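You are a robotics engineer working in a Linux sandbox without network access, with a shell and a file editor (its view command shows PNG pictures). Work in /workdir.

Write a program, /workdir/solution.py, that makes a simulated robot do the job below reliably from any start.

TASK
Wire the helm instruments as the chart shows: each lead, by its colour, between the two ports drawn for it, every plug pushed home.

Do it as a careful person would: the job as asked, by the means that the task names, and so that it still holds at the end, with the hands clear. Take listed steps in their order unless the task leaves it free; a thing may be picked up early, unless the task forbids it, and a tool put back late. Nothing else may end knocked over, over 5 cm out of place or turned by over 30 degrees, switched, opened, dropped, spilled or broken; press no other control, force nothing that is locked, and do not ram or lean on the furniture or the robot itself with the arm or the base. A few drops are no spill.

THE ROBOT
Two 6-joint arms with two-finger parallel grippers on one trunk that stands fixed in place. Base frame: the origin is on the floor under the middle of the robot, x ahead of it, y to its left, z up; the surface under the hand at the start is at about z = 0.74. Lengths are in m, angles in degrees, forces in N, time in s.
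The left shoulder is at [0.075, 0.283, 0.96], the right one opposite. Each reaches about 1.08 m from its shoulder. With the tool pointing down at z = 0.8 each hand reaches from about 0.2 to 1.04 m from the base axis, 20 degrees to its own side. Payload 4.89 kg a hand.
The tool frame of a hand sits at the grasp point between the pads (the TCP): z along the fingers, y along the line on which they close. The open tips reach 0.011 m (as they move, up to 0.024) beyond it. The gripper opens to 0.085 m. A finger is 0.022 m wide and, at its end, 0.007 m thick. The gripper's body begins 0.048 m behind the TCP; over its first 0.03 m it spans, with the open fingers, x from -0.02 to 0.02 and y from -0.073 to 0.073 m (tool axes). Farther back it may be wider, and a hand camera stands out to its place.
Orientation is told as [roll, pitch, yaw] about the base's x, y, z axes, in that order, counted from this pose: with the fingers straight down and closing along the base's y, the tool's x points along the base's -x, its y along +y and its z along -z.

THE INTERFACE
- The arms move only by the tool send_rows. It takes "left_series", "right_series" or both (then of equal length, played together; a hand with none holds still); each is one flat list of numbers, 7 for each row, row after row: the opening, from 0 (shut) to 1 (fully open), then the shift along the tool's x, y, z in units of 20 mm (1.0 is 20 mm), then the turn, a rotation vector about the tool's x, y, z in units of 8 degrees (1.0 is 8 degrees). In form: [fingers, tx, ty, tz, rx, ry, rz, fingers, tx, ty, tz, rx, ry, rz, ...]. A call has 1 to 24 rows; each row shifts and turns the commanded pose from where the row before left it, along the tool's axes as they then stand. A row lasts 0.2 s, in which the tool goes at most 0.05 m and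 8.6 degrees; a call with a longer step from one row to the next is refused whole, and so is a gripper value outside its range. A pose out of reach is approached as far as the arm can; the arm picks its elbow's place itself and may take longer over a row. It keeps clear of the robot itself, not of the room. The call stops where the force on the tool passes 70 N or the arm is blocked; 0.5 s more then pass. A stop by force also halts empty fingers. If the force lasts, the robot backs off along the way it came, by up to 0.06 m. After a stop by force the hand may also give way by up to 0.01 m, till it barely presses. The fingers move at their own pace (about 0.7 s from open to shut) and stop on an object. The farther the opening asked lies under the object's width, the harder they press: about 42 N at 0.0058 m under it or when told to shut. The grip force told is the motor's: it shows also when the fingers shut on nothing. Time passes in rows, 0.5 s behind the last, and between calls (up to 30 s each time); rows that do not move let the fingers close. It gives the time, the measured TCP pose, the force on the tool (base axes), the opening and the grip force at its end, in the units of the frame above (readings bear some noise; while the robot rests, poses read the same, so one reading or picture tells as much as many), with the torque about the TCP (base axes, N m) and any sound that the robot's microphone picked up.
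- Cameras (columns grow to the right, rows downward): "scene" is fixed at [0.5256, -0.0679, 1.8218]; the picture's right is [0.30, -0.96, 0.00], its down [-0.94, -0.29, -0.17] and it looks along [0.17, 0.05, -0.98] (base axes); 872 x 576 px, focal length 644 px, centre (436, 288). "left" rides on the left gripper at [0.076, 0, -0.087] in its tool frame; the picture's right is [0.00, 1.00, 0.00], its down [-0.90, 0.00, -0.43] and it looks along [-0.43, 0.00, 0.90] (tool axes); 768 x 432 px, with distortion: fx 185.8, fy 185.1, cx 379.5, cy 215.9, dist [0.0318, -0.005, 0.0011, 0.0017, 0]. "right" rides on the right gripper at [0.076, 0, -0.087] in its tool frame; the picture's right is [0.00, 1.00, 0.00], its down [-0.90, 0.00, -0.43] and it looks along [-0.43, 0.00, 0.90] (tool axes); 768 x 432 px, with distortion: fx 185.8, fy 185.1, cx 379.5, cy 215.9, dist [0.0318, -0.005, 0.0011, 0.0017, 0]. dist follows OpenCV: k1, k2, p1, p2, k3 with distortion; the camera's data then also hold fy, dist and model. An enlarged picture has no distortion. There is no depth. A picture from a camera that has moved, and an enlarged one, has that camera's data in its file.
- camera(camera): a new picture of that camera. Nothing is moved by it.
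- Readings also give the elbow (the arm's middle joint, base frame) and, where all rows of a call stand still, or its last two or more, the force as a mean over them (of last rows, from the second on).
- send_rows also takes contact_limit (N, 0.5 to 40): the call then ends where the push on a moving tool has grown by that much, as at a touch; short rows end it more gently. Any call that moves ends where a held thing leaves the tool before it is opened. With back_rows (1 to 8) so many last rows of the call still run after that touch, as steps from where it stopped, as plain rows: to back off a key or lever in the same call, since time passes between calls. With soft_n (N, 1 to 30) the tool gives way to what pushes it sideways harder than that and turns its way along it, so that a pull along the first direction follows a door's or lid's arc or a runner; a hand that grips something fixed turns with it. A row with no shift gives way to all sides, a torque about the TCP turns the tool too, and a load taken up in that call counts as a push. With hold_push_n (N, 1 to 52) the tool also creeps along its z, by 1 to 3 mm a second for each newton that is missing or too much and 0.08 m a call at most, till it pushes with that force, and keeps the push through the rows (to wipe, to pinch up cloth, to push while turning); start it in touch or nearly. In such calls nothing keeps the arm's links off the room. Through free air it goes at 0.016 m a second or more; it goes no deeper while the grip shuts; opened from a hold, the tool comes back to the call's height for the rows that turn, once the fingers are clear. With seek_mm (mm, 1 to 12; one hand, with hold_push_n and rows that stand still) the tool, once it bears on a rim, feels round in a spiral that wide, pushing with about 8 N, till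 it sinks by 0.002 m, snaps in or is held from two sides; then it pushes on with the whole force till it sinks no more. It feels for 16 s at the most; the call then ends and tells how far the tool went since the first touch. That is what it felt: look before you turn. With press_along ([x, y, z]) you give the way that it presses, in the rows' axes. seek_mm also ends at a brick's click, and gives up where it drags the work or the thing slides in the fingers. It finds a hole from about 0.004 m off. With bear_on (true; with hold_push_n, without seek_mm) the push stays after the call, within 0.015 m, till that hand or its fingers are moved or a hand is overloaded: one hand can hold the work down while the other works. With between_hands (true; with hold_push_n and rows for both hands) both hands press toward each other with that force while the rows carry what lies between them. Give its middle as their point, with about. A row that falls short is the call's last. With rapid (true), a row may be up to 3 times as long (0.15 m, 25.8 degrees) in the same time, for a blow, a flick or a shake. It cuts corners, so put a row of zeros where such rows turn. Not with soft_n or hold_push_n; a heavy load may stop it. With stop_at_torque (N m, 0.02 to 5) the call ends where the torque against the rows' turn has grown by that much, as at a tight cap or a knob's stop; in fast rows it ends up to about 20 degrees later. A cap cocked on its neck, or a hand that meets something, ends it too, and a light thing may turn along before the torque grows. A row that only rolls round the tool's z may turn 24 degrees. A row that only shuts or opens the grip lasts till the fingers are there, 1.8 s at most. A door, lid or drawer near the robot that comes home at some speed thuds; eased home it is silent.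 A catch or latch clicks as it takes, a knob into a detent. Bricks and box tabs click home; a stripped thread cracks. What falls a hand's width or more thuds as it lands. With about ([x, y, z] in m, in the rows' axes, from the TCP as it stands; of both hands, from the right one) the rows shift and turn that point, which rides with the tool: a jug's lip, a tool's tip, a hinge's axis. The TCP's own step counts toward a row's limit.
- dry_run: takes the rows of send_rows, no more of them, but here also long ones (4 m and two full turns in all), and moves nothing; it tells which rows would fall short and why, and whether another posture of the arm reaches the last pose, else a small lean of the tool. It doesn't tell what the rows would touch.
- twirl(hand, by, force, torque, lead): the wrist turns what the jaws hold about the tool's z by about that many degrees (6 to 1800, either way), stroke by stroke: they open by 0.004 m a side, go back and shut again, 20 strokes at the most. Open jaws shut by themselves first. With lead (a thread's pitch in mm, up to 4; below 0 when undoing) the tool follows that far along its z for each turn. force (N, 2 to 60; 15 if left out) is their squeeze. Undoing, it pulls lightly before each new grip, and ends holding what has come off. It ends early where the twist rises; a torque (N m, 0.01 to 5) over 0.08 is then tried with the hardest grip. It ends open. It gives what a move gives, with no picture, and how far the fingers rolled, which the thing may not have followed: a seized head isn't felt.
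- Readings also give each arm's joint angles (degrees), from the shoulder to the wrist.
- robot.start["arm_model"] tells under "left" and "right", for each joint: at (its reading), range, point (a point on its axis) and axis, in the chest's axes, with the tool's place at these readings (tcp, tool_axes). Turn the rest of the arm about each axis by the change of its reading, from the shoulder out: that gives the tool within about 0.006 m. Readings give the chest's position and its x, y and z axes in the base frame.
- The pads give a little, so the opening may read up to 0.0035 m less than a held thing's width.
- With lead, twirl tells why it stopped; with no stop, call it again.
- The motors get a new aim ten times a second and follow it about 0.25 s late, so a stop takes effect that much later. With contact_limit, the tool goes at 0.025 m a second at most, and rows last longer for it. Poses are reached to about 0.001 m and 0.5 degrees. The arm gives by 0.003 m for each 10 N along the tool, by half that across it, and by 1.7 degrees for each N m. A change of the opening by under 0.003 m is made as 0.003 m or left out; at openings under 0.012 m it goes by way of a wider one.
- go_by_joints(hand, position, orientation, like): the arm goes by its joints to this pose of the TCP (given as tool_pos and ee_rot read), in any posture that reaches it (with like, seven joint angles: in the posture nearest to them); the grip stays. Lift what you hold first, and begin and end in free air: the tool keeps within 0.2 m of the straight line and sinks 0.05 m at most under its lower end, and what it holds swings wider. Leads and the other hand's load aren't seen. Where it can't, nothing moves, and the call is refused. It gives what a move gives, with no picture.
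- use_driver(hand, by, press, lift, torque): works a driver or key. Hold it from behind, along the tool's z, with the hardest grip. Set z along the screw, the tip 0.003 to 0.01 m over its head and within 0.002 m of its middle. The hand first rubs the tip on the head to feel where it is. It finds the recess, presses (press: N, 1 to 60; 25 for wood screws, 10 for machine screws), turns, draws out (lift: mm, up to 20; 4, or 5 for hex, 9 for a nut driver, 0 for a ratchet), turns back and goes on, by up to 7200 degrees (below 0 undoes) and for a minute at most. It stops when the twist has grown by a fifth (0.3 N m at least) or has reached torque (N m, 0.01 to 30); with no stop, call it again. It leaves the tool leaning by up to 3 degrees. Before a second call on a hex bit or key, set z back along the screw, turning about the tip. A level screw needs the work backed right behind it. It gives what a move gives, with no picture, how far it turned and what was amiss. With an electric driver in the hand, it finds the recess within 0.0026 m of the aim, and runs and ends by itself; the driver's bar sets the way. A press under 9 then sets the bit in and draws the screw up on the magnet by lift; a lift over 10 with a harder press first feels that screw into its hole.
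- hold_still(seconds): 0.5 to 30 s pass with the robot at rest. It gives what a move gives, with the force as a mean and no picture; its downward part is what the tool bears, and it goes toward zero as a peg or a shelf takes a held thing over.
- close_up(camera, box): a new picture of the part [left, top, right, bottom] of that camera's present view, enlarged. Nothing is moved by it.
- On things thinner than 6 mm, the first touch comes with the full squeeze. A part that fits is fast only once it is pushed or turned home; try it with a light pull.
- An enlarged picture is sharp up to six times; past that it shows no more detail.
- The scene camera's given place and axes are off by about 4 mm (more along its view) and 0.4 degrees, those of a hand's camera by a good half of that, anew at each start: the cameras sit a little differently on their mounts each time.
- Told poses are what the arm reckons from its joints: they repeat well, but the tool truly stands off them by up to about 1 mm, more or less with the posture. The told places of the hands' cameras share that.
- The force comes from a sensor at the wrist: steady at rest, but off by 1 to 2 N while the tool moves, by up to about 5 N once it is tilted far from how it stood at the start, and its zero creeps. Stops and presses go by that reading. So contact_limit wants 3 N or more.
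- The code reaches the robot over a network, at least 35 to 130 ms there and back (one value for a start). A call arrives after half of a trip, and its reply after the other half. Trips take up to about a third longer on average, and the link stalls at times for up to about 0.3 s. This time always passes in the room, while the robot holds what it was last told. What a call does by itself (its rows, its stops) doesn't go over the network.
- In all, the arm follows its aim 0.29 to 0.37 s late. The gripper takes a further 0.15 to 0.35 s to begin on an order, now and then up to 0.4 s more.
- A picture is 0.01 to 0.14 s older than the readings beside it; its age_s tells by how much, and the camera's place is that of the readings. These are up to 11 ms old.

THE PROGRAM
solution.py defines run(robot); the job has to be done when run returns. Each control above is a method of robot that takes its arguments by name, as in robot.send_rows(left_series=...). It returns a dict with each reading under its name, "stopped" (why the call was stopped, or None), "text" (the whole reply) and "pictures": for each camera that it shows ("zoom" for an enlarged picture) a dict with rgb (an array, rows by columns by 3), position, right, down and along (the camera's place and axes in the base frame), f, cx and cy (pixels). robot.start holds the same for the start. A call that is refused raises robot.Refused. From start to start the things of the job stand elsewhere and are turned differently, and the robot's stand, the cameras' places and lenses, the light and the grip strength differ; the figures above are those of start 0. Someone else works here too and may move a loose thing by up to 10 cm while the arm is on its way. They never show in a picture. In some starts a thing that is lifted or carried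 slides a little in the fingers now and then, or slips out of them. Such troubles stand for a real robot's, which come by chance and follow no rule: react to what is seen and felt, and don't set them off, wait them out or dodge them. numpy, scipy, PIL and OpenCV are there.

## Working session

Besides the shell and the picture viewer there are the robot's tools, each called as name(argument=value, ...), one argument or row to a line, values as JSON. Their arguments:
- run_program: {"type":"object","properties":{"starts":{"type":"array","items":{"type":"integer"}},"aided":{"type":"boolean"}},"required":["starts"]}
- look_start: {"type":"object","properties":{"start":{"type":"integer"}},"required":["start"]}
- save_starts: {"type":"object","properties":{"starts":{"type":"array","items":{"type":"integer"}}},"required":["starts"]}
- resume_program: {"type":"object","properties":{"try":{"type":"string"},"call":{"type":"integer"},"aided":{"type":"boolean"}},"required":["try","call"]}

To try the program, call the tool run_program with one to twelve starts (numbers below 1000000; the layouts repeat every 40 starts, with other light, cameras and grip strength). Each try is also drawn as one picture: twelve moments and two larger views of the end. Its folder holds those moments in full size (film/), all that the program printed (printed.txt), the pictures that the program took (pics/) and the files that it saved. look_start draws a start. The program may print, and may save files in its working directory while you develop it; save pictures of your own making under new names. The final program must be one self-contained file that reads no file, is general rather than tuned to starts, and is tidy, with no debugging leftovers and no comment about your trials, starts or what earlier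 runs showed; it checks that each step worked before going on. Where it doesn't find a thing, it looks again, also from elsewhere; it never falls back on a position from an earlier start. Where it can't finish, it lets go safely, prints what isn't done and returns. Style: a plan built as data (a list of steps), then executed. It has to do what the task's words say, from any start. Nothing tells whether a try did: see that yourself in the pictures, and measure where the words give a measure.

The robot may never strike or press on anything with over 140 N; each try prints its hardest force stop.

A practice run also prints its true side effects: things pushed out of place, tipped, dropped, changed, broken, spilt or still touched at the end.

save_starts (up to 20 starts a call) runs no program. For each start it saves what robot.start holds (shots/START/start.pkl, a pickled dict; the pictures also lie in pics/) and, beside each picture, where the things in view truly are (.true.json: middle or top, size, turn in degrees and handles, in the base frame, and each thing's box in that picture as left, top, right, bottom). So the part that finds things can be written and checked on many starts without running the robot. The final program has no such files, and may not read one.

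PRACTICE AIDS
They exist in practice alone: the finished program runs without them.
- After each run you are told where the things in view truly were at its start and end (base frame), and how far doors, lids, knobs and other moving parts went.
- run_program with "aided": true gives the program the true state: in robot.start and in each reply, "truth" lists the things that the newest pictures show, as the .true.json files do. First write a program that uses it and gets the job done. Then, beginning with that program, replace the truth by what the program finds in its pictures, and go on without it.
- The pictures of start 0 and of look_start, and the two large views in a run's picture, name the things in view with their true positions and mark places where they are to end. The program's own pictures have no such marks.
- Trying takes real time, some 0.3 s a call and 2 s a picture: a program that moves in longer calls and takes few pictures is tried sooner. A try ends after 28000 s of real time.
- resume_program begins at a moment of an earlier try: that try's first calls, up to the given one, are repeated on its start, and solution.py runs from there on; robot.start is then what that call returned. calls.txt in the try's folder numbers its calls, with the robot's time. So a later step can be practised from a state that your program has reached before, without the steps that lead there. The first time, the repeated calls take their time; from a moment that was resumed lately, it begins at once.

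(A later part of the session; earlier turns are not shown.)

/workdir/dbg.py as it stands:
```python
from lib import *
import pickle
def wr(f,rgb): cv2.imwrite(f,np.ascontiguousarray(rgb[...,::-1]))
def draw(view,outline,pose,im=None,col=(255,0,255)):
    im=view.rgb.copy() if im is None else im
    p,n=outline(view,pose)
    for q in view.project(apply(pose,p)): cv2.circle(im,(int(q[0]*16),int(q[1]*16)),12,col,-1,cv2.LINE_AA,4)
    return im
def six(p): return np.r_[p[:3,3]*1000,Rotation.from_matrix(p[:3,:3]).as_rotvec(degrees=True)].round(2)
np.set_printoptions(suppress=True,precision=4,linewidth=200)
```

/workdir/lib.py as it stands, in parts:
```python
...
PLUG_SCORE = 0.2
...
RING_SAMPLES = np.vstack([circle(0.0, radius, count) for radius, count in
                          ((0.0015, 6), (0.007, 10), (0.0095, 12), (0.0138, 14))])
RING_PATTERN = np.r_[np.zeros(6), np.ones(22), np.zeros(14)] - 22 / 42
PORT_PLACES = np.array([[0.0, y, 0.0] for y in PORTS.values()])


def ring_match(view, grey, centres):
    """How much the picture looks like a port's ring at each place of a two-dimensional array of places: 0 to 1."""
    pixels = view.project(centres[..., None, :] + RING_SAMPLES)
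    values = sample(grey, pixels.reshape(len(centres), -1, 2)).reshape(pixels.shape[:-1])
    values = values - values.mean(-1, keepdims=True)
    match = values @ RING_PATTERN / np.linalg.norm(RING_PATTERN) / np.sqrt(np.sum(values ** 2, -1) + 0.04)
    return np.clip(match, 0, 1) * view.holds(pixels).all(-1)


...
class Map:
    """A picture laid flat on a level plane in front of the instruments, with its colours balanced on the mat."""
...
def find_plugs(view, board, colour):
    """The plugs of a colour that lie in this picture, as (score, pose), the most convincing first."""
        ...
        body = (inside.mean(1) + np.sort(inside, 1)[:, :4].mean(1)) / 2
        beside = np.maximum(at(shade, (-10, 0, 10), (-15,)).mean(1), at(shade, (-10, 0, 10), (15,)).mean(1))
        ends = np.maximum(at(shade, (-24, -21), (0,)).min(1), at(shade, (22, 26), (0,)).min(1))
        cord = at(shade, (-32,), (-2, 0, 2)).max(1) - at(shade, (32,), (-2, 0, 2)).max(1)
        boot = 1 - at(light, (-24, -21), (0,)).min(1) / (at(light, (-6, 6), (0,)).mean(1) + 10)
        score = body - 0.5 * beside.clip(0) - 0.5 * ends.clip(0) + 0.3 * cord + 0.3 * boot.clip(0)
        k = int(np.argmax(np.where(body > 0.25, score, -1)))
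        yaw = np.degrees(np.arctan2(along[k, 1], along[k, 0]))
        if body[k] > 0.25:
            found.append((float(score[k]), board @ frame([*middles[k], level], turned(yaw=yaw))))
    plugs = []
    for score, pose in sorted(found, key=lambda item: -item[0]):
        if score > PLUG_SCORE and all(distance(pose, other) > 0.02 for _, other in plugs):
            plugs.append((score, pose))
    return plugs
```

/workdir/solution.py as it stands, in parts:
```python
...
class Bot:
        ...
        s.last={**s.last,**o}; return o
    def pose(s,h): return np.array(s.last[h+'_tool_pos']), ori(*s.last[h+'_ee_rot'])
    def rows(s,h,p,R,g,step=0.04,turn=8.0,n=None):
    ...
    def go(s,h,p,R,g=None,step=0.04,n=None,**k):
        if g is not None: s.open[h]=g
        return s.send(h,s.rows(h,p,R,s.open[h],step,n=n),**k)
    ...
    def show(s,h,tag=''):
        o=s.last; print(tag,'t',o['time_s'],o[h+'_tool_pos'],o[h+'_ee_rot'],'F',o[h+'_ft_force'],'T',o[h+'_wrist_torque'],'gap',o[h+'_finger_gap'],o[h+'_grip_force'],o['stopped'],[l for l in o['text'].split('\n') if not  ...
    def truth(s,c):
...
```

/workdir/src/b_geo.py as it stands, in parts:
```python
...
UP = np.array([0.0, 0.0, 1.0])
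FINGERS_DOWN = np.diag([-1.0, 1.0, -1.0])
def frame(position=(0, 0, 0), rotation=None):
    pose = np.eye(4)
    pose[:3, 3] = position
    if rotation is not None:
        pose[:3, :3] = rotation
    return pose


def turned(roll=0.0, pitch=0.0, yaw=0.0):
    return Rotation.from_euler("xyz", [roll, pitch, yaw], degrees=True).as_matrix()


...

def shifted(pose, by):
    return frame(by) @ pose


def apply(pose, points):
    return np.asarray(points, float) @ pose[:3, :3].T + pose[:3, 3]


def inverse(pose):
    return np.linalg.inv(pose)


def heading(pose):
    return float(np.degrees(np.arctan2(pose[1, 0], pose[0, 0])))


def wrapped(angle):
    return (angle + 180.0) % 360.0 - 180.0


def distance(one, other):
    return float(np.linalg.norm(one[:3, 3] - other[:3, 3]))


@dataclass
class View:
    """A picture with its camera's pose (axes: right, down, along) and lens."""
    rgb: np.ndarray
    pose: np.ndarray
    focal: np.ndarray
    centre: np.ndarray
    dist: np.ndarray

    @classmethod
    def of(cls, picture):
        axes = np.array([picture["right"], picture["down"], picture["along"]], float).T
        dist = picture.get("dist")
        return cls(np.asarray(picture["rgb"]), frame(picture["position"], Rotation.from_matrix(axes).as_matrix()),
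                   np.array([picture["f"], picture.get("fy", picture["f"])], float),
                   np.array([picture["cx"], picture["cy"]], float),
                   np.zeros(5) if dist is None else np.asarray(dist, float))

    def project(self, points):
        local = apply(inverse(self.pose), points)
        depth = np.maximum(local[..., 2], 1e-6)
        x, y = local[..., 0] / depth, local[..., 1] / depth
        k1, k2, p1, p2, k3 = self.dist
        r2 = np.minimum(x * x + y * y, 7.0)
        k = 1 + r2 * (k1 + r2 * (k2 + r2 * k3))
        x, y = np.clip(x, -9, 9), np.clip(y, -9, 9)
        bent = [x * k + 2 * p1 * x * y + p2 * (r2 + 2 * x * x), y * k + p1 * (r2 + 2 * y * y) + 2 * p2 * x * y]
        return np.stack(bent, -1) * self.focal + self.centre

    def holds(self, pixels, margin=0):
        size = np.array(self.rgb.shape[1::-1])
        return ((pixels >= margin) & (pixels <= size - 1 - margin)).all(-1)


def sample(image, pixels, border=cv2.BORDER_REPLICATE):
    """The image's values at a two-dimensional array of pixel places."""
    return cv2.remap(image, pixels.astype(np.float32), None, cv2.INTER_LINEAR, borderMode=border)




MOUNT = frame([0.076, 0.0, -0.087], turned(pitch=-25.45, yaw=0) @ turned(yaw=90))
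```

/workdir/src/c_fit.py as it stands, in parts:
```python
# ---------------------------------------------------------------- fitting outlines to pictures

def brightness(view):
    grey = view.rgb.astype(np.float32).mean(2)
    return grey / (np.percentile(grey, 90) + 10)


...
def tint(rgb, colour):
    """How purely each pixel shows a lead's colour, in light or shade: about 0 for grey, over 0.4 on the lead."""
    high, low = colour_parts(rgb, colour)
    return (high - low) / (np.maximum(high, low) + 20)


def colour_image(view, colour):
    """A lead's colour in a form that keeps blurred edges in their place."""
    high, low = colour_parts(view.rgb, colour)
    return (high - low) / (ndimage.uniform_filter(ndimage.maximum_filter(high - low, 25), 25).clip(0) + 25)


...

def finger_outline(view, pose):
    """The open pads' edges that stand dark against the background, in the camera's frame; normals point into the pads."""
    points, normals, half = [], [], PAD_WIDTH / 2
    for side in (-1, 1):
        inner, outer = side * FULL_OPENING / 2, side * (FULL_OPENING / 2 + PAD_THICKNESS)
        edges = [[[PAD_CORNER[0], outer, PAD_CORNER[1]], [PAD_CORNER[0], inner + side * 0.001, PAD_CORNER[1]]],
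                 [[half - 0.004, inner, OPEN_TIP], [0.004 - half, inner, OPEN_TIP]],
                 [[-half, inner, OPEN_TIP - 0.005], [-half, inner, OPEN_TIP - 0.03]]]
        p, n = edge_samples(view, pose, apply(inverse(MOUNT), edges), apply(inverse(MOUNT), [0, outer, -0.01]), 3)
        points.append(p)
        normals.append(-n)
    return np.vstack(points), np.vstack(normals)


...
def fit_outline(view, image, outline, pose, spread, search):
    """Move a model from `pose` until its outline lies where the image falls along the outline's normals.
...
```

```bash
cd /workdir && cat > src/a_head.py <<'E'
"""Wire the helm instruments: four coloured leads, each between the two ports that the chart gives.

The hand cameras find the instrument board by its row of ports, and the plugs by their colour. For each plug one hand
picks it up, sights it on its port and pushes it home, while the other hand holds the loose board down.
"""
from dataclasses import dataclass, replace
from functools import partial

import cv2
import numpy as np
from scipy import ndimage
from scipy.optimize import least_squares, minimize
from scipy.spatial.transform import Rotation

E
cat > src/a_const.py <<'E'
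# The chart: each lead's colour and the two ports drawn for it.
CHART = {
    "red": ("SUPPLY 12 V", "PLOTTER POWER"),
    "yellow": ("AERIAL GPS", "PLOTTER GPS"),
    "blue": ("SOUNDER DEPTH", "PLOTTER DEPTH"),
    "green": ("RADIO DATA", "PLOTTER DATA"),
}

# The board's frame: origin on the row of ports, x into the instruments, y to the left, z up. Lengths in m.
PORTS = {
    "SUPPLY 12 V": 0.3441, "SUPPLY 24 V": 0.2936, "RADIO SPEAKER": 0.2077, "RADIO DATA": 0.1418,
    "PLOTTER GPS": 0.0508, "PLOTTER POWER": -0.0025, "PLOTTER DEPTH": -0.057, "PLOTTER DATA": -0.111,
    "SOUNDER PROBE": -0.1973, "SOUNDER DEPTH": -0.2533, "AERIAL GPS": -0.343,
}
MAT_LEVEL, TOP_LEVEL = -0.045, 0.065
MAT_DEPTH, MAT_HALF = 0.245, 0.37
PORTS_OVER_TABLE = 0.057
RING_RADIUS, HOLE_RADIUS, HOLE_PROUD = 0.0115, 0.00495, 0.00045

# A plug's frame: origin in the middle of its eight-sided body, x toward the pin.
BODY_RADIUS, BODY_WIDTH, BODY_HALF, PIN_LENGTH, BOOT_LENGTH = 0.008, 0.0148, 0.0147, 0.011, 0.012

# The robot.
TABLE_HEIGHT = 0.74
FULL_OPENING = 0.085
PAD_WIDTH, PAD_THICKNESS, PAD_CORNER = 0.0216, 0.007, (0.0103, 0.0088)
OPEN_TIP, SHUT_TIP = 0.0106, 0.0238
ARM_STIFFNESS = 3300.0
MOST_STRETCH = 0.80

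# The way of working.
TILT = 20.0
PICK_OPENING = 0.027
TRAVEL_LEVEL = 0.15
STEADYING_FORCE, MOST_PUSH = 35.0, 55.0
ATTEMPTS = 7


E
python3 - <<'E'
s=open('src/b_geo.py').read()
s=s[:s.index('\n\nMOUNT =')]
old=s[s.index('    @classmethod\n    def of'):s.index('    def project')]
new='''    @classmethod
    def of(cls, picture, pose=None):
        if pose is None:
            axes = np.array([picture["right"], picture["down"], picture["along"]], float).T
            pose = frame(picture["position"], Rotation.from_matrix(axes).as_matrix())
        dist = picture.get("dist")
        return cls(np.asarray(picture["rgb"]), pose, np.array([picture["f"], picture.get("fy", picture["f"])], float),
                   np.array([picture["cx"], picture["cy"]], float),
                   np.zeros(5) if dist is None else np.asarray(dist, float))

'''
s=s.replace(old,new)
s=s.replace('''def shifted(''','''def tool_pose(position, tilt=0.0, yaw=0.0):
    """Fingers down, their tips leaning forward by `tilt`, the whole turned about the vertical by `yaw`."""
    return frame(position, turned(pitch=-tilt, yaw=yaw) @ FINGERS_DOWN)


def shifted(''')
s=s.replace('''def wrapped(''','''def unrolled(pose):
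    """The same place and x axis, with the y axis level."""
    return frame(pose[:3, 3], turned(pitch=-np.degrees(np.arcsin(pose[2, 0])), yaw=heading(pose)))


def wrapped(''')
open('src/b_geo.py','w').write(s.rstrip()+'\n\n\n')

s=open('src/c_fit.py').read()
s=s.replace('def finger_outline(view, pose):','def finger_outline(mount, view, pose):').replace('inverse(MOUNT)','inverse(mount)')
s=s.replace('''    """The open pads' edges that stand dark against the background, in the camera's frame; normals point into the pads."""''','''    """The open pads' edges, dark against the table, in the frame of the hand's camera; normals point inward."""''')
s+='''def fit_plug(view, colour, pose, spread, search):
    return fit_outline(view, colour_image(view, colour), plug_outline, pose, spread, search)


def fit_port(view, pose, search):
    return fit_outline(view, brightness(view), ring_outline, pose, [0.004, 0.004, 0.004, 0.01, 0.3, 0.3], search)


'''
open('src/c_fit.py','w').write(s)

s=open('src/d_find.py').read()
s=s.replace('''PORT_PLACES =''','''SEATED_SAMPLES = np.array([[-5, 0, 0], [-14, 0, 0], [-23, 0, 0], [-14, -15, 0], [-14, 15, 0], [0, 0, 15]]) / 1000
PORT_PLACES =''')
old=s[s.index('def ring_match'):s.index('@dataclass\nclass Map')]
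new='''def port_match(view, colour):
    """A function that tells, from 0 to 1, how much each of a two-dimensional array of places looks like a port.

    The port is empty if colour is None; else it holds a plug of that colour."""
    image = brightness(view) if colour is None else tint(view.rgb, colour)

    def match(centres):
        pixels = view.project(centres[..., None, :] + (RING_SAMPLES if colour is None else SEATED_SAMPLES))
        values = sample(image, pixels.reshape(len(centres), -1, 2)).reshape(pixels.shape[:-1])
        if colour is None:
            values = values - values.mean(-1, keepdims=True)
            score = values @ RING_PATTERN / np.linalg.norm(RING_PATTERN) / np.sqrt(np.sum(values ** 2, -1) + 0.04)
        else:
            score = 0.7 * np.tanh(4 * (values[..., :3].min(-1) - values[..., 3:].max(-1).clip(0)))
        return np.clip(score, 0, 1) * view.holds(pixels).all(-1)

    return match


def locate_board(views, wired):
    """The board's pose from its row of ports, and how well each port shows. wired: the colour in each filled port."""
    kinds = [wired.get(port) for port in PORTS]
    matchers = {kind: [port_match(view, kind) for view in views] for kind in set(kinds)}

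    def matches(kind, centres):
        return np.max([match(centres) for match in matchers[kind]], 0)

    def placed(value):
        return frame(value[:3] / 1000, turned(yaw=value[3] / 6))

    def port_scores(value):
        centres = apply(placed(value), PORT_PLACES)[None]
        by_kind = {kind: matches(kind, centres)[0] for kind in matchers}
        return np.array([by_kind[kind][index] for index, kind in enumerate(kinds)])

    step, middle = 0.003, np.array([0.8, 0.0, TABLE_HEIGHT + PORTS_OVER_TABLE])
    inner, rim_x, rim_y = int(0.25 / step), int(0.18 / step), int(0.36 / step)
    xs, ys = np.arange(-inner - rim_x, inner + rim_x + 1), np.arange(-inner - rim_y, inner + rim_y + 1)
    grid = middle + step * np.stack(np.broadcast_arrays(xs[:, None], ys, 0), -1)
    maps = {kind: ndimage.maximum_filter(np.vstack([matches(kind, part) for part in np.array_split(grid, 12)]), 2) ** 2
            for kind in matchers}
    best, start = -1.0, None
    for yaw in np.arange(-30, 30.1, 0.5):
        offsets = np.rint(PORT_PLACES @ turned(yaw=yaw).T / step).astype(int)[:, :2] + [rim_x, rim_y]
        total = sum(maps[kind][i:i + 2 * inner + 1, j:j + 2 * inner + 1] for kind, (i, j) in zip(kinds, offsets))
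        if total.max() > best:
            i, j = np.unravel_index(total.argmax(), total.shape)
            best, start = total.max(), np.r_[1000 * (middle + step * np.array([i - inner, j - inner, 0])), 6 * yaw]
    simplex = start + np.vstack([np.zeros(4), 2 * np.eye(4)])
    fit = minimize(lambda value: -np.sum(port_scores(value) ** 2), start, method="Nelder-Mead",
                   options={"initial_simplex": simplex, "xatol": 0.1, "fatol": 1e-3})
    return placed(fit.x), port_scores(fit.x)


'''
s=s.replace(old,new)
s=s.replace('''        if body[k] > 0.25:
            found.append((float(score[k]),''','''        off_mat = middles[k, 0] < -MAT_DEPTH or abs(middles[k, 1]) > MAT_HALF
        if body[k] > 0.25:
            found.append((float(score[k]) - 0.12 * off_mat,''')
s=s.replace('score > PLUG_SCORE','score > 0.42')
s=s.rstrip()+'''


def free_room(view, board):
    """A map of the mat, and for each of its places how far the nearest cord, plug or hidden part is."""
    flat = Map.of(view, board, MAT_LEVEL)
    smooth = ndimage.gaussian_filter(flat.rgb, (1, 1, 0))
    light = smooth.max(2)
    on_mat = (flat.places[..., 0] > -MAT_DEPTH) & (np.abs(flat.places[..., 1]) < MAT_HALF) & flat.seen
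    usual = np.median(light[on_mat]) if on_mat.any() else np.inf
    bare = on_mat & (light - smooth.min(2) < 0.28 * (light + 10)) & (light > 0.4 * usual)
    return flat, ndimage.distance_transform_edt(bare) * Map.STEP


'''
open('src/d_find.py','w').write(s)
E
cat > src/e_hand.py <<'E'
# ---------------------------------------------------------------- the hands

class Trouble(Exception):
    """Something did not go as it should; the step is to be tried afresh."""


class Hand:
    """One arm with its gripper and camera. Both hands share one dict of the latest readings."""

    def __init__(self, robot, name, readings):
        self.robot, self.name, self.readings = robot, name, readings
        self.side = 1 if name == "left" else -1
        self.opening = FULL_OPENING
        self.lens = View.of(robot.start["pictures"][name])
        self.mount = inverse(self.pose) @ self.lens.pose

    @property
    def pose(self):
        return frame(self.readings[self.name + "_tool_pos"], turned(*self.readings[self.name + "_ee_rot"]) @ FINGERS_DOWN)

    @property
    def force(self):
        return np.array(self.readings[self.name + "_ft_force"], float)

    @property
    def gap(self):
        return self.readings[self.name + "_finger_gap"]

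    def stretch(self, pose):
        """How far this pose of the tool pulls the upper arm and forearm apart (m); they span 0.817 at the most."""
        wrist = pose[:3, 3] - 0.242 * pose[:3, 2] - [0.06, self.side * 0.42, 0.96]
        bearing = np.arctan2(wrist[1], wrist[0]) + self.side * np.arcsin(min(1.0, 0.134 / np.hypot(*wrist[:2])))
        normal = np.array([-np.sin(bearing), np.cos(bearing), 0.0])
        link = np.cross(pose[:3, 2], normal)
        end = wrist - 0.1 * link / np.linalg.norm(link)
        return float(np.linalg.norm(end - normal * (end @ normal)))

    def row(self, change=np.eye(4)):
        turn = Rotation.from_matrix(change[:3, :3]).as_rotvec(degrees=True)
        return [self.opening / FULL_OPENING, *(change[:3, 3] / 0.02), *(turn / 8)]

    def rows_to(self, target, step):
        """Rows along the straight line to a pose, turning by way of the straight-ahead yaw."""
        ends = np.array([np.r_[pose[:3, 3], Rotation.from_matrix(pose[:3, :3] @ FINGERS_DOWN).as_euler("xyz", True)]
                         for pose in (self.pose, target)])
        change = ends[1] - ends[0]
        count = int(max(np.linalg.norm(change[:3]) / step, np.linalg.norm(change[3:]) / 7.5)) + 1
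        poses = [frame(way[:3], turned(*way[3:]) @ FINGERS_DOWN) for way in np.linspace(*ends, count + 1)]
        return [self.row(inverse(before) @ after) for before, after in zip(poses, poses[1:])]

    def move(self, target, step=0.04, settle=0, **options):
        """Go to a pose in rows of `step`, then stand for `settle` rows. Returns why it stopped early, or None."""
        return play({self: self.rows_to(target, step) + [self.row()] * settle}, **options)

    def shift(self, by, step=0.04, **options):
        return self.move(shifted(self.pose, by), step, **options)

    def arrive(self, target, step=0.04, settle=0, **options):
        """Go to a pose through free air, and make sure that the hand got there."""
        stopped = self.move(target, step, settle, **options)
        if stopped or distance(self.pose, target) > 0.008:
            raise Trouble(f"the {self.name} hand did not get where it was sent ({stopped})")

    def grip(self, opening):
        self.opening = opening
        play({self: [self.row()]})

    def look(self):
        return View.of(self.robot.camera(camera=self.name)["pictures"][self.name], self.pose @ self.mount)

    def zoom(self, points, margin):
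        """An enlarged picture that holds these points, with a margin in pixels of the plain picture."""
        camera = self.pose @ self.mount
        pixels = replace(self.lens, pose=camera).project(np.array(points))
        low, high, whole = pixels.min(0) - margin, pixels.max(0) + margin, np.array(self.lens.rgb.shape[1::-1])
        size = whole * np.clip(np.max((high - low) / whole), 1 / 6, 1)
        corner = np.clip((low + high - size) / 2, 0, whole - size)
        box = [int(round(value)) for value in (*corner, *(corner + size))]
        return View.of(self.robot.close_up(camera=self.name, box=box)["pictures"]["zoom"], camera)

    def calibrate(self):
        """Find where the camera really sits, from how it sees the open fingers."""
        outline, camera = partial(finger_outline, self.mount), self.pose @ self.mount
        corners = [[x, y, z] for x, z in ((0.011, OPEN_TIP), (-0.011, -0.02)) for y in (-0.046, 0.046)]
        view = self.zoom(apply(self.pose, corners), 14)
        seen, share = fit_outline(view, brightness(view), outline, camera, [0.004] * 3 + [0.2] * 3, 0.012)
        note("calibrate", self.name, inverse(seen) @ camera, share, view=view)  #dev
        if share < 0.7:
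            raise Trouble(f"the {self.name} camera does not show the fingers well")
        self.mount = self.mount @ inverse(seen) @ camera


def play(series, **options):
    """Send rows to one hand or both. Returns why they stopped early, or None."""
    count = max(map(len, series.values()))
    series = {hand: rows + [hand.row()] * (count - len(rows)) for hand, rows in series.items()}
    hand = next(iter(series))
    for first in range(0, count, 24):
        lists = {each.name + "_series": [float(value) for row in rows[first:first + 24] for value in row]
                 for each, rows in series.items()}
        reply = hand.robot.send_rows(**lists, **options)
        hand.readings.update(reply)
        note_reply(series, options, reply)  #dev
        if reply["stopped"]:
            return reply["stopped"]
    return None


def move_together(targets, settle=0):
    """Take both hands to their poses through free air."""
    stopped = play({hand: hand.rows_to(target, 0.04) + [hand.row()] * settle for hand, target in targets.items()})
    if stopped:
        raise Trouble(f"the hands were stopped on their way ({stopped})")


E
cat > src/f_job.py <<'E'
# ---------------------------------------------------------------- the job

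PIN_TIP = np.array([BODY_HALF + PIN_LENGTH, 0.0, 0.0])
GRIPPER_CORNERS = np.array([[x, y, z] for x, half, z in (
    (-0.011, 0.022, SHUT_TIP), (0.011, 0.022, SHUT_TIP), (-0.02, 0.04, -0.03), (0.02, 0.04, -0.03),
    (-0.02, 0.063, -0.06), (0.02, 0.063, -0.06), (0.1, 0.03, -0.075)) for y in (-half, half)])


def grasp_pose(plug, tilt=TILT, turn=0.0):
    """The tool's pose for a plug on the mat: the pads 1 mm off the mat, and behind the front of the plug's body."""
    lean = np.radians(tilt)
    rise = SHUT_TIP * np.cos(lean) + PAD_WIDTH / 2 * np.sin(lean) + 0.001 - BODY_WIDTH / 2
    pose = tool_pose(plug[:3, 3] - 0.001 * plug[:3, 0], tilt, wrapped(heading(plug) + turn))
    return pose @ frame([0, 0, -rise / np.cos(lean)])


def aimed(port, held, gap):
    """The tool's pose that puts a held plug on a port's axis, the pin's tip `gap` short of it."""
    return port @ frame(-PIN_TIP - [gap, 0, 0]) @ inverse(held)


USUAL_HOLD = inverse(grasp_pose(frame()))


class Job:
    def __init__(self, robot):
        readings = dict(robot.start)
        self.hands = [Hand(robot, name, readings) for name in ("left", "right")]
        self.board = None
        self.wired = {}
        self.home = set()
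        self.rejected = []
        self.holder, self.held = None, None

    def other(self, hand):
        return self.hands[hand is self.hands[0]]

    def port(self, name):
        return self.board @ frame([0, PORTS[name], 0])

    def at_travel_level(self, pose):
        return shifted(pose, UP * (TABLE_HEIGHT + PORTS_OVER_TABLE + TRAVEL_LEVEL - pose[2, 3]))

    @staticmethod
    def rest_pose(hand):
        return tool_pose([0.38, hand.side * 0.36, 1.05])

    # ------------------------------------------------ looking

    def calibrate(self, attempt):
        """Calibrate both cameras, over the bare near part of the table."""
        move_together({hand: tool_pose([0.36 + 0.02 * attempt, hand.side * (0.2 + 0.02 * attempt), 0.93], 5 * attempt)
                       for hand in self.hands}, settle=1)
        for hand in self.hands:
            hand.calibrate()

    def track_board(self, views):
        board, scores = locate_board(views, self.wired)
        note("board", board, scores, views=views, wired=dict(self.wired))  #dev
        if np.sum(scores > 0.5) < 5:
            raise Trouble("the row of ports is not to be seen")
        moved = self.board is None or np.abs(apply(board, PORT_PLACES) - apply(self.board, PORT_PLACES)).max() > 0.012
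        self.board = board
        return moved

    def survey(self, attempt):
        """Look at the board with both cameras, at each attempt from somewhere else."""
        back, aside = [(0.24, 0.2), (0.18, 0.3), (0.3, 0.16), (0.34, 0.32)][attempt % 4]
        board = frame([0.8, 0, 0]) if self.board is None else self.board
        for hand in self.hands:
            hand.opening = FULL_OPENING
        move_together({hand: self.at_travel_level(board @ tool_pose([-back, hand.side * aside, 0], TILT))
                       for hand in self.hands}, settle=1)
        views = [hand.look() for hand in self.hands]
        self.track_board(views)
        return views

    def loose_plugs(self, views, colour):
        """The poses of this colour's plugs that lie loose, the most convincing first."""
        seated = [apply(self.port(name), [-BODY_HALF, 0, 0]) for name in CHART[colour] if name in self.wired]
        found = []
        for view in views:
            for score, plug in find_plugs(view, self.board, colour):
                if all(np.linalg.norm(view.project(place) - view.project(plug[:3, 3])) > 14 for place in seated):
                    found.append((score - 0.3 * sum(distance(plug, other) < 0.02 for other in self.rejected), plug))
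        plugs = []
        for _, plug in sorted(found, key=lambda item: -item[0]):
            if all(distance(plug, other) > 0.03 for other in plugs):
                plugs.append(plug)
        note("plugs", colour, [(round(s, 2), (p[:2, 3] * 1000).round().tolist(), round(heading(p))) for s, p in found])  #dev
        return plugs[:2 - len(seated)]

    def seating(self, hand, name, colour):
        """From a close picture: the port's pose, and how far its plug stands off it (None if no plug shows)."""
        port = self.port(name)
        view = hand.zoom(apply(port, [[0.0, 0, 0.012], [-0.045, 0, 0]]), 16)
        port, ring_share = fit_port(view, port, 0.006)
        plug, share = fit_plug(view, colour, port @ frame([-BODY_HALF - 0.001, 0, 0]),
                               [0.005, 0.001, 0.0002, 15, 1, 1], 0.008)
        standing = -apply(inverse(port), plug[:3, 3])[0] - BODY_HALF
        note("seating", name, inverse(port) @ plug, round(standing * 1000, 1), ring_share, share, view=view, port=port, plug=plug)  #dev
        return port, standing if share > 0.35 else None

    # ------------------------------------------------ picking up and laying down

    def is_clear(self, pose):
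        """Whether the gripper in this pose keeps off the instruments."""
        corners = apply(inverse(self.board) @ pose, GRIPPER_CORNERS)
        return bool(np.all((corners[:, 0] < -0.004) | (corners[:, 2] > TOP_LEVEL)))

    def choose_grasp(self, plug, name):
        """The hand and way (tilt, turn) to take a plug, and whether it can go from there straight to its port."""
        def usable(pose):
            return self.is_clear(pose) and abs(heading(pose @ frame(rotation=FINGERS_DOWN))) < 135

        grasp, insertion = grasp_pose(plug), aimed(self.port(name), USUAL_HOLD, -PIN_LENGTH)
        hand = min(self.hands, key=lambda each: max(each.stretch(grasp), each.stretch(insertion)))
        if usable(grasp) and max(hand.stretch(grasp), hand.stretch(insertion)) < MOST_STRETCH:
            return hand, (TILT, 0.0), True
        for way in [(tilt, turn) for turn in (0, 180, 25, -25, 155, -155) for tilt in (TILT, 0.0)]:
            grasp = grasp_pose(plug, *way)
            hand = min(self.hands, key=lambda each: each.stretch(grasp))
            if usable(grasp) and hand.stretch(grasp) < MOST_STRETCH:
                return hand, way, False
        raise Trouble("the plug lies where no hand can take it")

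    def pick(self, hand, colour, plug, way):
        """Take a plug off the mat by its body."""
        hover = shifted(grasp_pose(plug, *way), 0.045 * UP)
        hand.opening = PICK_OPENING
        move_together({self.other(hand): self.rest_pose(self.other(hand))})
        hand.arrive(self.at_travel_level(hover))
        hand.arrive(hover, 0.005, settle=1, contact_limit=8)
        view = hand.zoom([plug[:3, 3]], 45)
        near = [pose for _, pose in find_plugs(view, self.board, colour) if distance(pose, plug) < 0.03]
        seen, share = fit_plug(view, colour, near[0] if near else plug, [0.006, 0.006, 0.001, 15, 1, 8], 0.012)
        note("hover", len(near), inverse(plug) @ seen, seen, share, view=view, plug=seen)  #dev
        if share < 0.45 or abs(wrapped(heading(seen) - heading(plug))) > 40:
            self.rejected.append(plug)
            raise Trouble(f"the {colour} plug is not where it seemed to be")
        plug = frame(seen[:3, 3], turned(yaw=heading(seen)))
        grasp = grasp_pose(plug, *way)
        hand.arrive(shifted(grasp, 0.022 * UP), 0.02)
        if not hand.move(shifted(grasp, -0.016 * UP), 0.0015, contact_limit=4):
            raise Trouble("the fingers did not find the mat")
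        above = hand.pose[2, 3] + 0.001 - grasp[2, 3]
        note("touch", round(above * 1000, 1))  #dev
        if above > 0.004:
            raise Trouble(f"something lies in the fingers' way beside the {colour} plug")
        hand.shift(0.001 * UP)
        hand.grip(0.0)
        if abs(hand.gap - BODY_WIDTH - 0.0005) > 0.002:
            hand.grip(PICK_OPENING)
            raise Trouble(f"the fingers did not close on the {colour} plug alone")
        self.holder = hand
        self.held = inverse(grasp_pose(frame(), way[0], 180.0 * (abs(way[1]) > 90)))
        self.carry(shifted(hand.pose, 0.075 * UP))

    def carry(self, target, step=0.005):
        """Move with a plug in the hand, stopping if its cord pulls or it is lost."""
        stopped = self.holder.move(target, step, contact_limit=12)
        self.check_hold()
        if stopped:
            raise Trouble(f"the plug was held back on its way ({stopped})")

    def check_hold(self):
        if self.holder.gap < 0.6 * BODY_WIDTH or "left the" in str(self.holder.readings["stopped"]):
            self.holder = None
            raise Trouble("the plug slipped out of the fingers")

    def lay_down(self, spot=None):
        """Lay the held plug on the mat, at a spot (board x, y) or else well off the instruments, pin toward them."""
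        hand = self.holder
        plug = inverse(self.board) @ unrolled(hand.pose @ self.held)
        yaw = heading(inverse(self.board) @ hand.pose @ frame(rotation=FINGERS_DOWN))
        new_yaw = np.clip(yaw - heading(plug), -100, 100)
        spot = (min(plug[0, 3], -0.11), plug[1, 3]) if spot is None else spot
        plug = frame([*spot, plug[2, 3]], turned(yaw=new_yaw - yaw) @ plug[:3, :3])
        hand.move(shifted(hand.pose, self.board[:3, 0] * min(0.0, spot[0] - apply(inverse(self.board), hand.pose[:3, 3])[0])), 0.005, contact_limit=12)
        hand.move(shifted(self.board @ plug @ inverse(self.held), UP * (0.04 - plug[2, 3])), 0.005, contact_limit=12)
        hand.shift(UP * (self.board[2, 3] + MAT_LEVEL - hand.pose[2, 3]), 0.003, contact_limit=4)
        hand.shift(0.001 * UP)
        hand.grip(PICK_OPENING)
        self.holder = None

    # ------------------------------------------------ plugging in

    def steady(self, helper, name):
        """Press the board down with the free hand's closed fingers, on a bare spot of the mat."""
        port_y = PORTS[name]
        helper.opening = 0.0
        watch = [-0.16, np.clip(port_y + helper.side * 0.28, -0.33, 0.33), 0]
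        helper.arrive(self.at_travel_level(self.board @ tool_pose(watch)), settle=1)
        view = helper.look()
        if self.track_board([view, self.other(helper).look()]):
            raise Trouble("the board has been moved")
        flat, room = free_room(view, self.board)
        x, aside = flat.places[..., 0], helper.side * (flat.places[..., 1] - port_y)
        worth = np.minimum(room, 0.026) - 0.02 * np.abs(aside - 0.25) - 0.01 * np.abs(x + 0.16)
        worth[(aside < 0.22) | (aside > 0.4) | (x > -0.07)] = -1
        best = np.unravel_index(worth.argmax(), worth.shape)
        spot = self.board @ tool_pose(flat.places[best] + SHUT_TIP * UP)
        note("steady", flat.places[best], room[best], view=view)  #dev
        helper.arrive(shifted(spot, 0.1 * UP))
        helper.move(shifted(spot, 0.012 * UP), 0.005, contact_limit=8)
        if not helper.shift(-0.022 * UP, 0.002, contact_limit=4) or helper.pose[2, 3] > spot[2, 3] + 0.009:
            raise Trouble("the steadying hand did not come down on the mat")
        play({helper: [helper.row()] * 6}, hold_push_n=STEADYING_FORCE, bear_on=True)

    def sight(self, colour, port):
        """Measure the port and the held plug in one close picture, moving in front of the port till they agree."""
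        hand = self.holder
        for _ in range(4):
            self.carry(aimed(port, self.held, 0.034))
            plug = hand.pose @ self.held
            view = hand.zoom([apply(plug, [-0.02, 0, -0.008]), apply(port, [0, 0, RING_RADIUS])], 7)
            seen_port, ring_share = fit_port(view, port, 0.009)
            seen_plug, plug_share = fit_plug(view, colour, plug, [0.003, 0.0005, 0.0005, 2, 3, 0.3], 0.008)
            note("sight", inverse(port) @ seen_port, ring_share, inverse(plug) @ seen_plug, plug_share, view=view, port=seen_port, plug=seen_plug, prior=plug, tool=hand.pose)  #dev
            if ring_share < 0.35 or plug_share < 0.35:
                raise Trouble("the port and the plug do not show well enough")
            change = np.abs(apply(inverse(port), seen_port[:3, 3])[1:]).max()
            port = frame(seen_port[:3, 3], self.board[:3, :3])
            self.held = inverse(hand.pose) @ unrolled(seen_plug)
            if change < 0.0015:
                break
        pads = apply(inverse(self.held), GRIPPER_CORNERS[:4])
        if pads[:, 0].max() > BODY_HALF - 0.0005 or abs(self.held[2, 0] - USUAL_HOLD[2, 0]) > 0.2:
            raise Trouble("the plug has slid in the fingers")
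        return port

    def depth(self, port):
        """How far the held plug's pin is in the port."""
        return apply(inverse(port) @ self.holder.pose @ self.held, PIN_TIP)[0]

    def enter(self, colour, name):
        """Bring the pin into the port's mouth. Returns the port's pose and the force read in free air."""
        hand, port = self.holder, self.port(name)
        for _ in range(3):
            port = self.sight(colour, port)
            self.carry(aimed(port, self.held, 0.004))
            free = hand.force
            note("aimed", inverse(port) @ hand.pose @ self.held, free)  #dev
            hand.shift(0.014 * port[:3, 0], 0.001, contact_limit=11)
            self.check_hold()
            note("entered", round(self.depth(port) * 1000, 1), inverse(port) @ hand.pose @ self.held, hand.force - free)  #dev
            if self.depth(port) > 0.002:
                return port, free
            hand.shift(-0.012 * port[:3, 0], 0.004)
        raise Trouble(f"the {colour} plug does not go into {name}")

    def push_home(self, port, free):
        """Push the held plug along the port's axis until it has clicked and will go no farther, then let go."""
        hand, axis = self.holder, port[:3, 0]
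        clicked = firm = False
        for _ in range(16):
            before = self.depth(port)
            clicked = clicked or "snap" in hand.readings["text"]
            hand.shift(0.002 * axis, 0.001)
            push, depth = (free - hand.force) @ axis, self.depth(port)
            note("push", round(depth * 1000, 1), (hand.force - free).round(1), clicked)  #dev
            firm = depth - before < 0.0005 and (clicked or depth > PIN_LENGTH - 0.001) and push > (10 if clicked else 40)
            if firm or push > MOST_PUSH or depth > PIN_LENGTH + 0.006:
                break
        hand.shift(-axis * max(0.0, push - 5) / ARM_STIFFNESS * 0.7, 0.004)
        hand.grip(PICK_OPENING)
        self.holder = None
        hand.move(hand.pose @ frame([0, 0, -0.055]), 0.015, settle=1)
        return clicked, firm

    def plug_in(self, hand, colour, name):
        """Carry the plug that the hand holds to its port and push it home, the other hand steadying the board."""
        self.carry(shifted(aimed(self.port(name), self.held, 0.07), 0.04 * UP))
        self.steady(self.other(hand), name)
        port, free = self.enter(colour, name)
        self.wired[name] = colour
        clicked, firm = self.push_home(port, free)
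        _, standing = self.seating(hand, name, colour)
        if clicked and firm:
            self.home.add(name)
        else:
            raise Trouble(f"the {colour} plug is not home in {name}")

    def withdraw(self):
        """Put down what is held and lift both hands off the board."""
        for hand in self.hands:
            if hand is not self.holder and hand.pose[2, 3] < self.at_travel_level(hand.pose)[2, 3] - 0.01:
                hand.move(self.at_travel_level(hand.pose))
        if self.holder:
            self.lay_down()
            self.withdraw()

    # ------------------------------------------------ the steps

    def connect(self, attempt, colour, name):
        """Put one of a lead's plugs into a port."""
        plugs = self.loose_plugs(self.survey(attempt), colour)
        if not plugs:
            raise Trouble(f"no loose {colour} plug is to be seen")
        side = np.sign(2 * PORTS[name] - sum(PORTS[each] for each in CHART[colour]))
        plug = max(plugs, key=lambda pose: side * (inverse(self.board) @ pose)[1, 3])
        hand, way, direct = self.choose_grasp(plug, name)
        self.pick(hand, colour, plug, way)
        if not direct:
            self.lay_down((-0.14, np.clip(PORTS[name], -0.05, 0.05)))
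            raise Trouble(f"the {colour} plug had to be laid down for a better hold")
        self.plug_in(hand, colour, name)

    def rest(self, attempt):
        for hand in self.hands:
            hand.opening = FULL_OPENING
        move_together({hand: self.rest_pose(hand) for hand in self.hands})


E
cat > src/g_main.py <<'E'
# ---------------------------------------------------------------- the plan

@dataclass(frozen=True)
class Step:
    action: object
    arguments: tuple = ()


def make_plan():
    """Each lead goes first to its port nearer the board's middle, which leaves slack for its other end."""
    plan = [Step(Job.calibrate)]
    for colour in reversed(CHART):
        plan += [Step(Job.connect, (colour, name)) for name in sorted(CHART[colour], key=lambda name: abs(PORTS[name]))]
    return plan + [Step(Job.rest)]


def carry_out(robot, job, step):
    for attempt in range(ATTEMPTS):
        try:
            note("STEP", step.action.__name__, *step.arguments, attempt)  #dev
            step.action(job, attempt, *step.arguments)
            job.withdraw()
            return True
        except (Trouble, robot.Refused) as trouble:
            print(f"{step.action.__name__} {' '.join(step.arguments)}: {trouble}")
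            job.withdraw()
    return False


def run(robot):
    job = Job(robot)
    for step in make_plan():
        carry_out(robot, job, step)
    missing = [f"{colour} in {name}" for colour, names in CHART.items() for name in names if name not in job.home]
    print("Not done: " + ", ".join(missing) if missing else "All leads are wired.")
E
cat > src/z_dev.py <<'E'


import pickle as _pickle
_LOG, _LINES = [], []
def _fmt(a):
    if isinstance(a, np.ndarray) and a.shape == (4, 4):
        return str(np.r_[a[:3, 3] * 1000, Rotation.from_matrix(a[:3, :3]).as_rotvec(degrees=True)].round(1).tolist())
    if isinstance(a, np.ndarray): return str(a.round(3).tolist())
    if isinstance(a, float): return str(round(a, 3))
    return str(a)
def note(tag, *args, **keep):
    _LINES.append(tag + " " + " ".join(map(_fmt, args)))
    _LOG.append((tag, args, {k: (v.__dict__ if isinstance(v, View) else [w.__dict__ for w in v] if k == "views" else v) for k, v in keep.items()}))
def note_reply(series, options, o):
    extra = [l for l in o["text"].split("\n") if not l.startswith(("left", "right", "time", "chest", "stopped"))]
    for hand, rows in series.items():
        h = hand.name
        _LINES.append(f"    t{o['time_s']} {h[0]} n{len(rows)} {options or ''} {o[h+'_tool_pos']} {o[h+'_ee_rot']} F{o[h+'_ft_force']} g{o[h+'_finger_gap']} {o[h+'_grip_force']} {(o['stopped'] or '')[:150]} {extra or ''}")
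_run, _print = run, print
def print(*a):
    _LINES.append("PRINT " + " ".join(map(str, a))); _print(*a)
def run(robot):
    try:
        _run(robot)
    finally:
        open("trace.txt", "w").write("\n".join(_LINES) + "\n")
        _pickle.dump(_LOG, open("log.pkl", "wb"))
E
cat > build.py <<'E'
import sys
parts='a_head a_const b_geo c_fit d_find e_hand f_job g_main'.split()
s=''.join(open(f'src/{p}.py').read() for p in parts)
dev=s+open('src/z_dev.py').read()
clean=''.join(l for l in s.splitlines(True) if not l.rstrip().endswith('#dev'))
open('lib.py','w').write(dev)
open('solution.py','w').write(clean if 'final' in sys.argv else dev)
E
python3 build.py && python3 -c "
from dbg import *
print(six(USUAL_HOLD), apply(inverse(USUAL_HOLD),GRIPPER_CORNERS[:4]))
import glob,time
for f in sorted(glob.glob('runs/007*/log.pkl'))[:3]:
    L=pickle.load(open(f,'rb')); vs=[View.of(l[2]) for l in L if l[0]=='survey']; t=time.time(); B,m=locate_board(vs,{}); print(six(B),m.round(2),time.time()-t)
    fl,room=free_room(vs[0],B); wr('tmp/a.png',np.vstack([fl.rgb.clip(0,255).astype('uint8'),np.dstack([(room*8000).clip(0,255).astype('uint8')]*3)]))
L=pickle.load(open('runs/007_start0/log.pkl','rb'))
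for l in L:
    if l[0]=='plug':
        v=View.of(l[2]); v.pose[:3,3]=apply(frame(*l[3]),[0.076,0,-0.087]); print(six(inverse(frame(*l[3]))@v.pose)[3:],end=' ')
        q,s=fit_plug(v,'yellow',frame([0.665,0.328,0.76],turned(yaw=89)),[0.006, 0.006, 0.01, 15, 1, 8],0.012); print(six(q),s)
"
```

```text
[  -0.94    0.     21.26   -0.   -160.     -0.  ] [[ 0.0103 -0.022   0.0011]
 [ 0.0103  0.022   0.0011]
 [-0.0104 -0.022  -0.0065]
 [-0.0104  0.022  -0.0065]]
[841.17  12.63 793.88   0.     0.    -0.41] [0.92 0.96 0.97 0.97 0.94 0.33 0.97 0.97 0.98 0.96 0.94] 0.9496686458587646
[887.89 -29.5  796.15   0.     0.    -0.14] [0.93 0.96 0.98 0.98 0.09 0.04 0.94 0.95 0.97 0.95 0.91] 0.9254164695739746
[886.27 -99.49 799.09   0.     0.     0.76] [0.9  0.92 0.97 0.76 0.96 0.97 0.97 0.97 0.98 0.96 0.94] 0.8696372509002686Traceback (most recent call last):
  File "<string>", line 11, in <module>
    v=View.of(l[2]); v.pose[:3,3]=apply(frame(*l[3]),[0.076,0,-0.087]); print(six(inverse(frame(*l[3]))@v.pose)[3:],end=' ')
                                                                        ~~~~~^^^^^^^^^^^^^^^^^^^^^^^^^^^^^^^^^^^^^^^^^^^^^^^
TypeError: print() got an unexpected keyword argument 'end'
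```

```bash
cd /workdir && python3 - <<'E'
s=open('src/z_dev.py').read()
s=s.replace('''def print(*a):
    _LINES.append("PRINT " + " ".join(map(str, a))); _print(*a)''','''def print(*a, **k):
    _LINES.append("PRINT " + " ".join(map(str, a))); _print(*a, **k)''')
open('src/z_dev.py','w').write(s)
E
python3 build.py && python3 -c "
from dbg import *
L=pickle.load(open('runs/007_start0/log.pkl','rb'))
for l in L:
    if l[0]=='plug':
        v=View.of(l[2]); v.pose[:3,3]=apply(frame(*l[3]),[0.076,0,-0.087]); print(six(inverse(frame(*l[3]))@v.pose)[3:],end=' ')
        q,s=fit_plug(v,'yellow',frame([0.665,0.328,0.76],turned(yaw=89)),[0.006, 0.006, 0.01, 15, 1, 8],0.012); print(six(q),s)
"
```

```text
[-20.02 -19.94  88.43] [664.23 330.1  757.91  -3.66  -3.23  89.34] 1.0
[-20.   -19.94  88.47] [664.39 330.15 757.58  -3.77  -3.29  89.2 ] 1.0
[-20.01 -19.95  88.47] [664.09 330.71 757.56  -3.76  -3.77  89.13] 0.9888475836431226
[-20.01 -19.89  88.45] [663.87 328.02 757.6   -0.26  -0.51  89.19] 0.7520833333333333
[-20.04 -20.    88.46] [664.13 330.04 757.74  -3.42  -3.06  89.31] 0.9927536231884058
[-20.01 -19.97  88.42] [664.38 330.36 757.85  -3.74  -2.95  89.38] 1.0
[-20.04 -19.97  88.43] [663.95 330.33 757.84  -3.    -2.74  89.02] 1.0
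```

run_program(
  starts=[0,15],
)

```text
start 0: the program ran to its end; ended at 814 s after 378 calls; force stops 0; side effects: none; picture: runs/008_start0/film.png
truly, at the start (base frame, m): red instrument lead middle [0.616, -0.046, 0.755]; red instrument plug middle [0.618, 0.239, 0.76], turned 1.0 degrees; red instrument plug middle [0.613, -0.33, 0.76], turned 1.0 degrees; yellow instrument lead middle [0.661, 0.044, 0.755]; yellow instrument plug middle [0.665, 0.328, 0.76], turned 0.0 degrees; yellow instrument plug middle [0.659, -0.241, 0.76], turned 0.0 degrees; blue instrument lead middle [0.705, -0.027, 0.755]; blue instrument plug middle [0.709, 0.258, 0.76], turned 0.0 degrees; blue instrument plug middle [0.703, -0.311, 0.76], turned 0.0 degrees; green instrument lead middle [0.752, 0.062, 0.755]; green instrument plug middle [0.755, 0.347, 0.76], turned 1.0 degrees; green instrument plug middle [0.749, -0.222, 0.76], turned 0.0 degrees
truly, at the end (base frame, m): red instrument lead middle [0.714, 0.166, 0.771]; red instrument plug middle [0.832, 0.356, 0.797], turned -98.0 degrees; red instrument plug middle [0.828, 0.008, 0.797], turned 75.0 degrees; yellow instrument lead middle [0.723, -0.119, 0.773]; yellow instrument plug middle [0.828, 0.062, 0.797], turned -73.0 degrees; yellow instrument plug middle [0.824, -0.33, 0.797], turned -94.0 degrees; blue instrument lead middle [0.732, -0.078, 0.773]; blue instrument plug middle [0.827, -0.046, 0.797], turned 89.0 degrees; blue instrument plug middle [0.825, -0.241, 0.797], turned 91.0 degrees; green instrument lead middle [0.708, -0.013, 0.771]; green instrument plug middle [0.829, 0.153, 0.797], turned -37.0 degrees; green instrument plug middle [0.826, -0.1, 0.797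], turned 99.0 degrees
truly, parts that move: watermaker seacock turns from 0 (shut) to 90 (open) degrees: -0 at the start, -0 to -0 on the way, -0 at the end
connect blue PLOTTER DEPTH: the plug has slid in the fingers
connect yellow AERIAL GPS: the port and the plug do not show well enough
All leads are wired.

start 15: the program ran to its end; ended at 703 s after 357 calls; force stops 0; side effects: none; picture: runs/008_start15/film.png
truly, at the start (base frame, m): red instrument lead middle [0.667, -0.09, 0.755]; red instrument plug middle [0.668, 0.194, 0.76], turned 1.0 degrees; red instrument plug middle [0.667, -0.375, 0.76], turned 1.0 degrees; yellow instrument lead middle [0.712, 0.0, 0.755]; yellow instrument plug middle [0.713, 0.284, 0.76], turned 1.0 degrees; yellow instrument plug middle [0.712, -0.285, 0.76], turned 1.0 degrees; blue instrument lead middle [0.757, -0.071, 0.755]; blue instrument plug middle [0.758, 0.214, 0.76], turned 1.0 degrees; blue instrument plug middle [0.757, -0.355, 0.76], turned 1.0 degrees; green instrument lead middle [0.802, 0.019, 0.755]; green instrument plug middle [0.803, 0.304, 0.76], turned 1.0 degrees; green instrument plug middle [0.802, -0.265, 0.76], turned 1.0 degrees
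truly, at the end (base frame, m): red instrument lead middle [0.769, 0.116, 0.771]; red instrument plug middle [0.88, 0.313, 0.797], turned -90.0 degrees; red instrument plug middle [0.879, -0.034, 0.797], turned 90.0 degrees; yellow instrument lead middle [0.776, -0.161, 0.77]; yellow instrument plug middle [0.879, 0.019, 0.797], turned -81.0 degrees; yellow instrument plug middle [0.878, -0.373, 0.796], turned -98.0 degrees; blue instrument lead middle [0.785, -0.118, 0.771]; blue instrument plug middle [0.879, -0.088, 0.797], turned -95.0 degrees; blue instrument plug middle [0.878, -0.284, 0.797], turned 102.0 degrees; green instrument lead middle [0.758, -0.053, 0.771]; green instrument plug middle [0.879, 0.11, 0.797], turned -13.0 degrees; green instrument plug middle [0.879, -0.143, 0.797], turned 99.0 degrees
truly, parts that move: watermaker seacock turns from 0 (shut) to 90 (open) degrees: -0 at the start, -0 to -0 on the way, -0 at the end
connect red PLOTTER POWER: the plug has slid in the fingers
All leads are wired.
```

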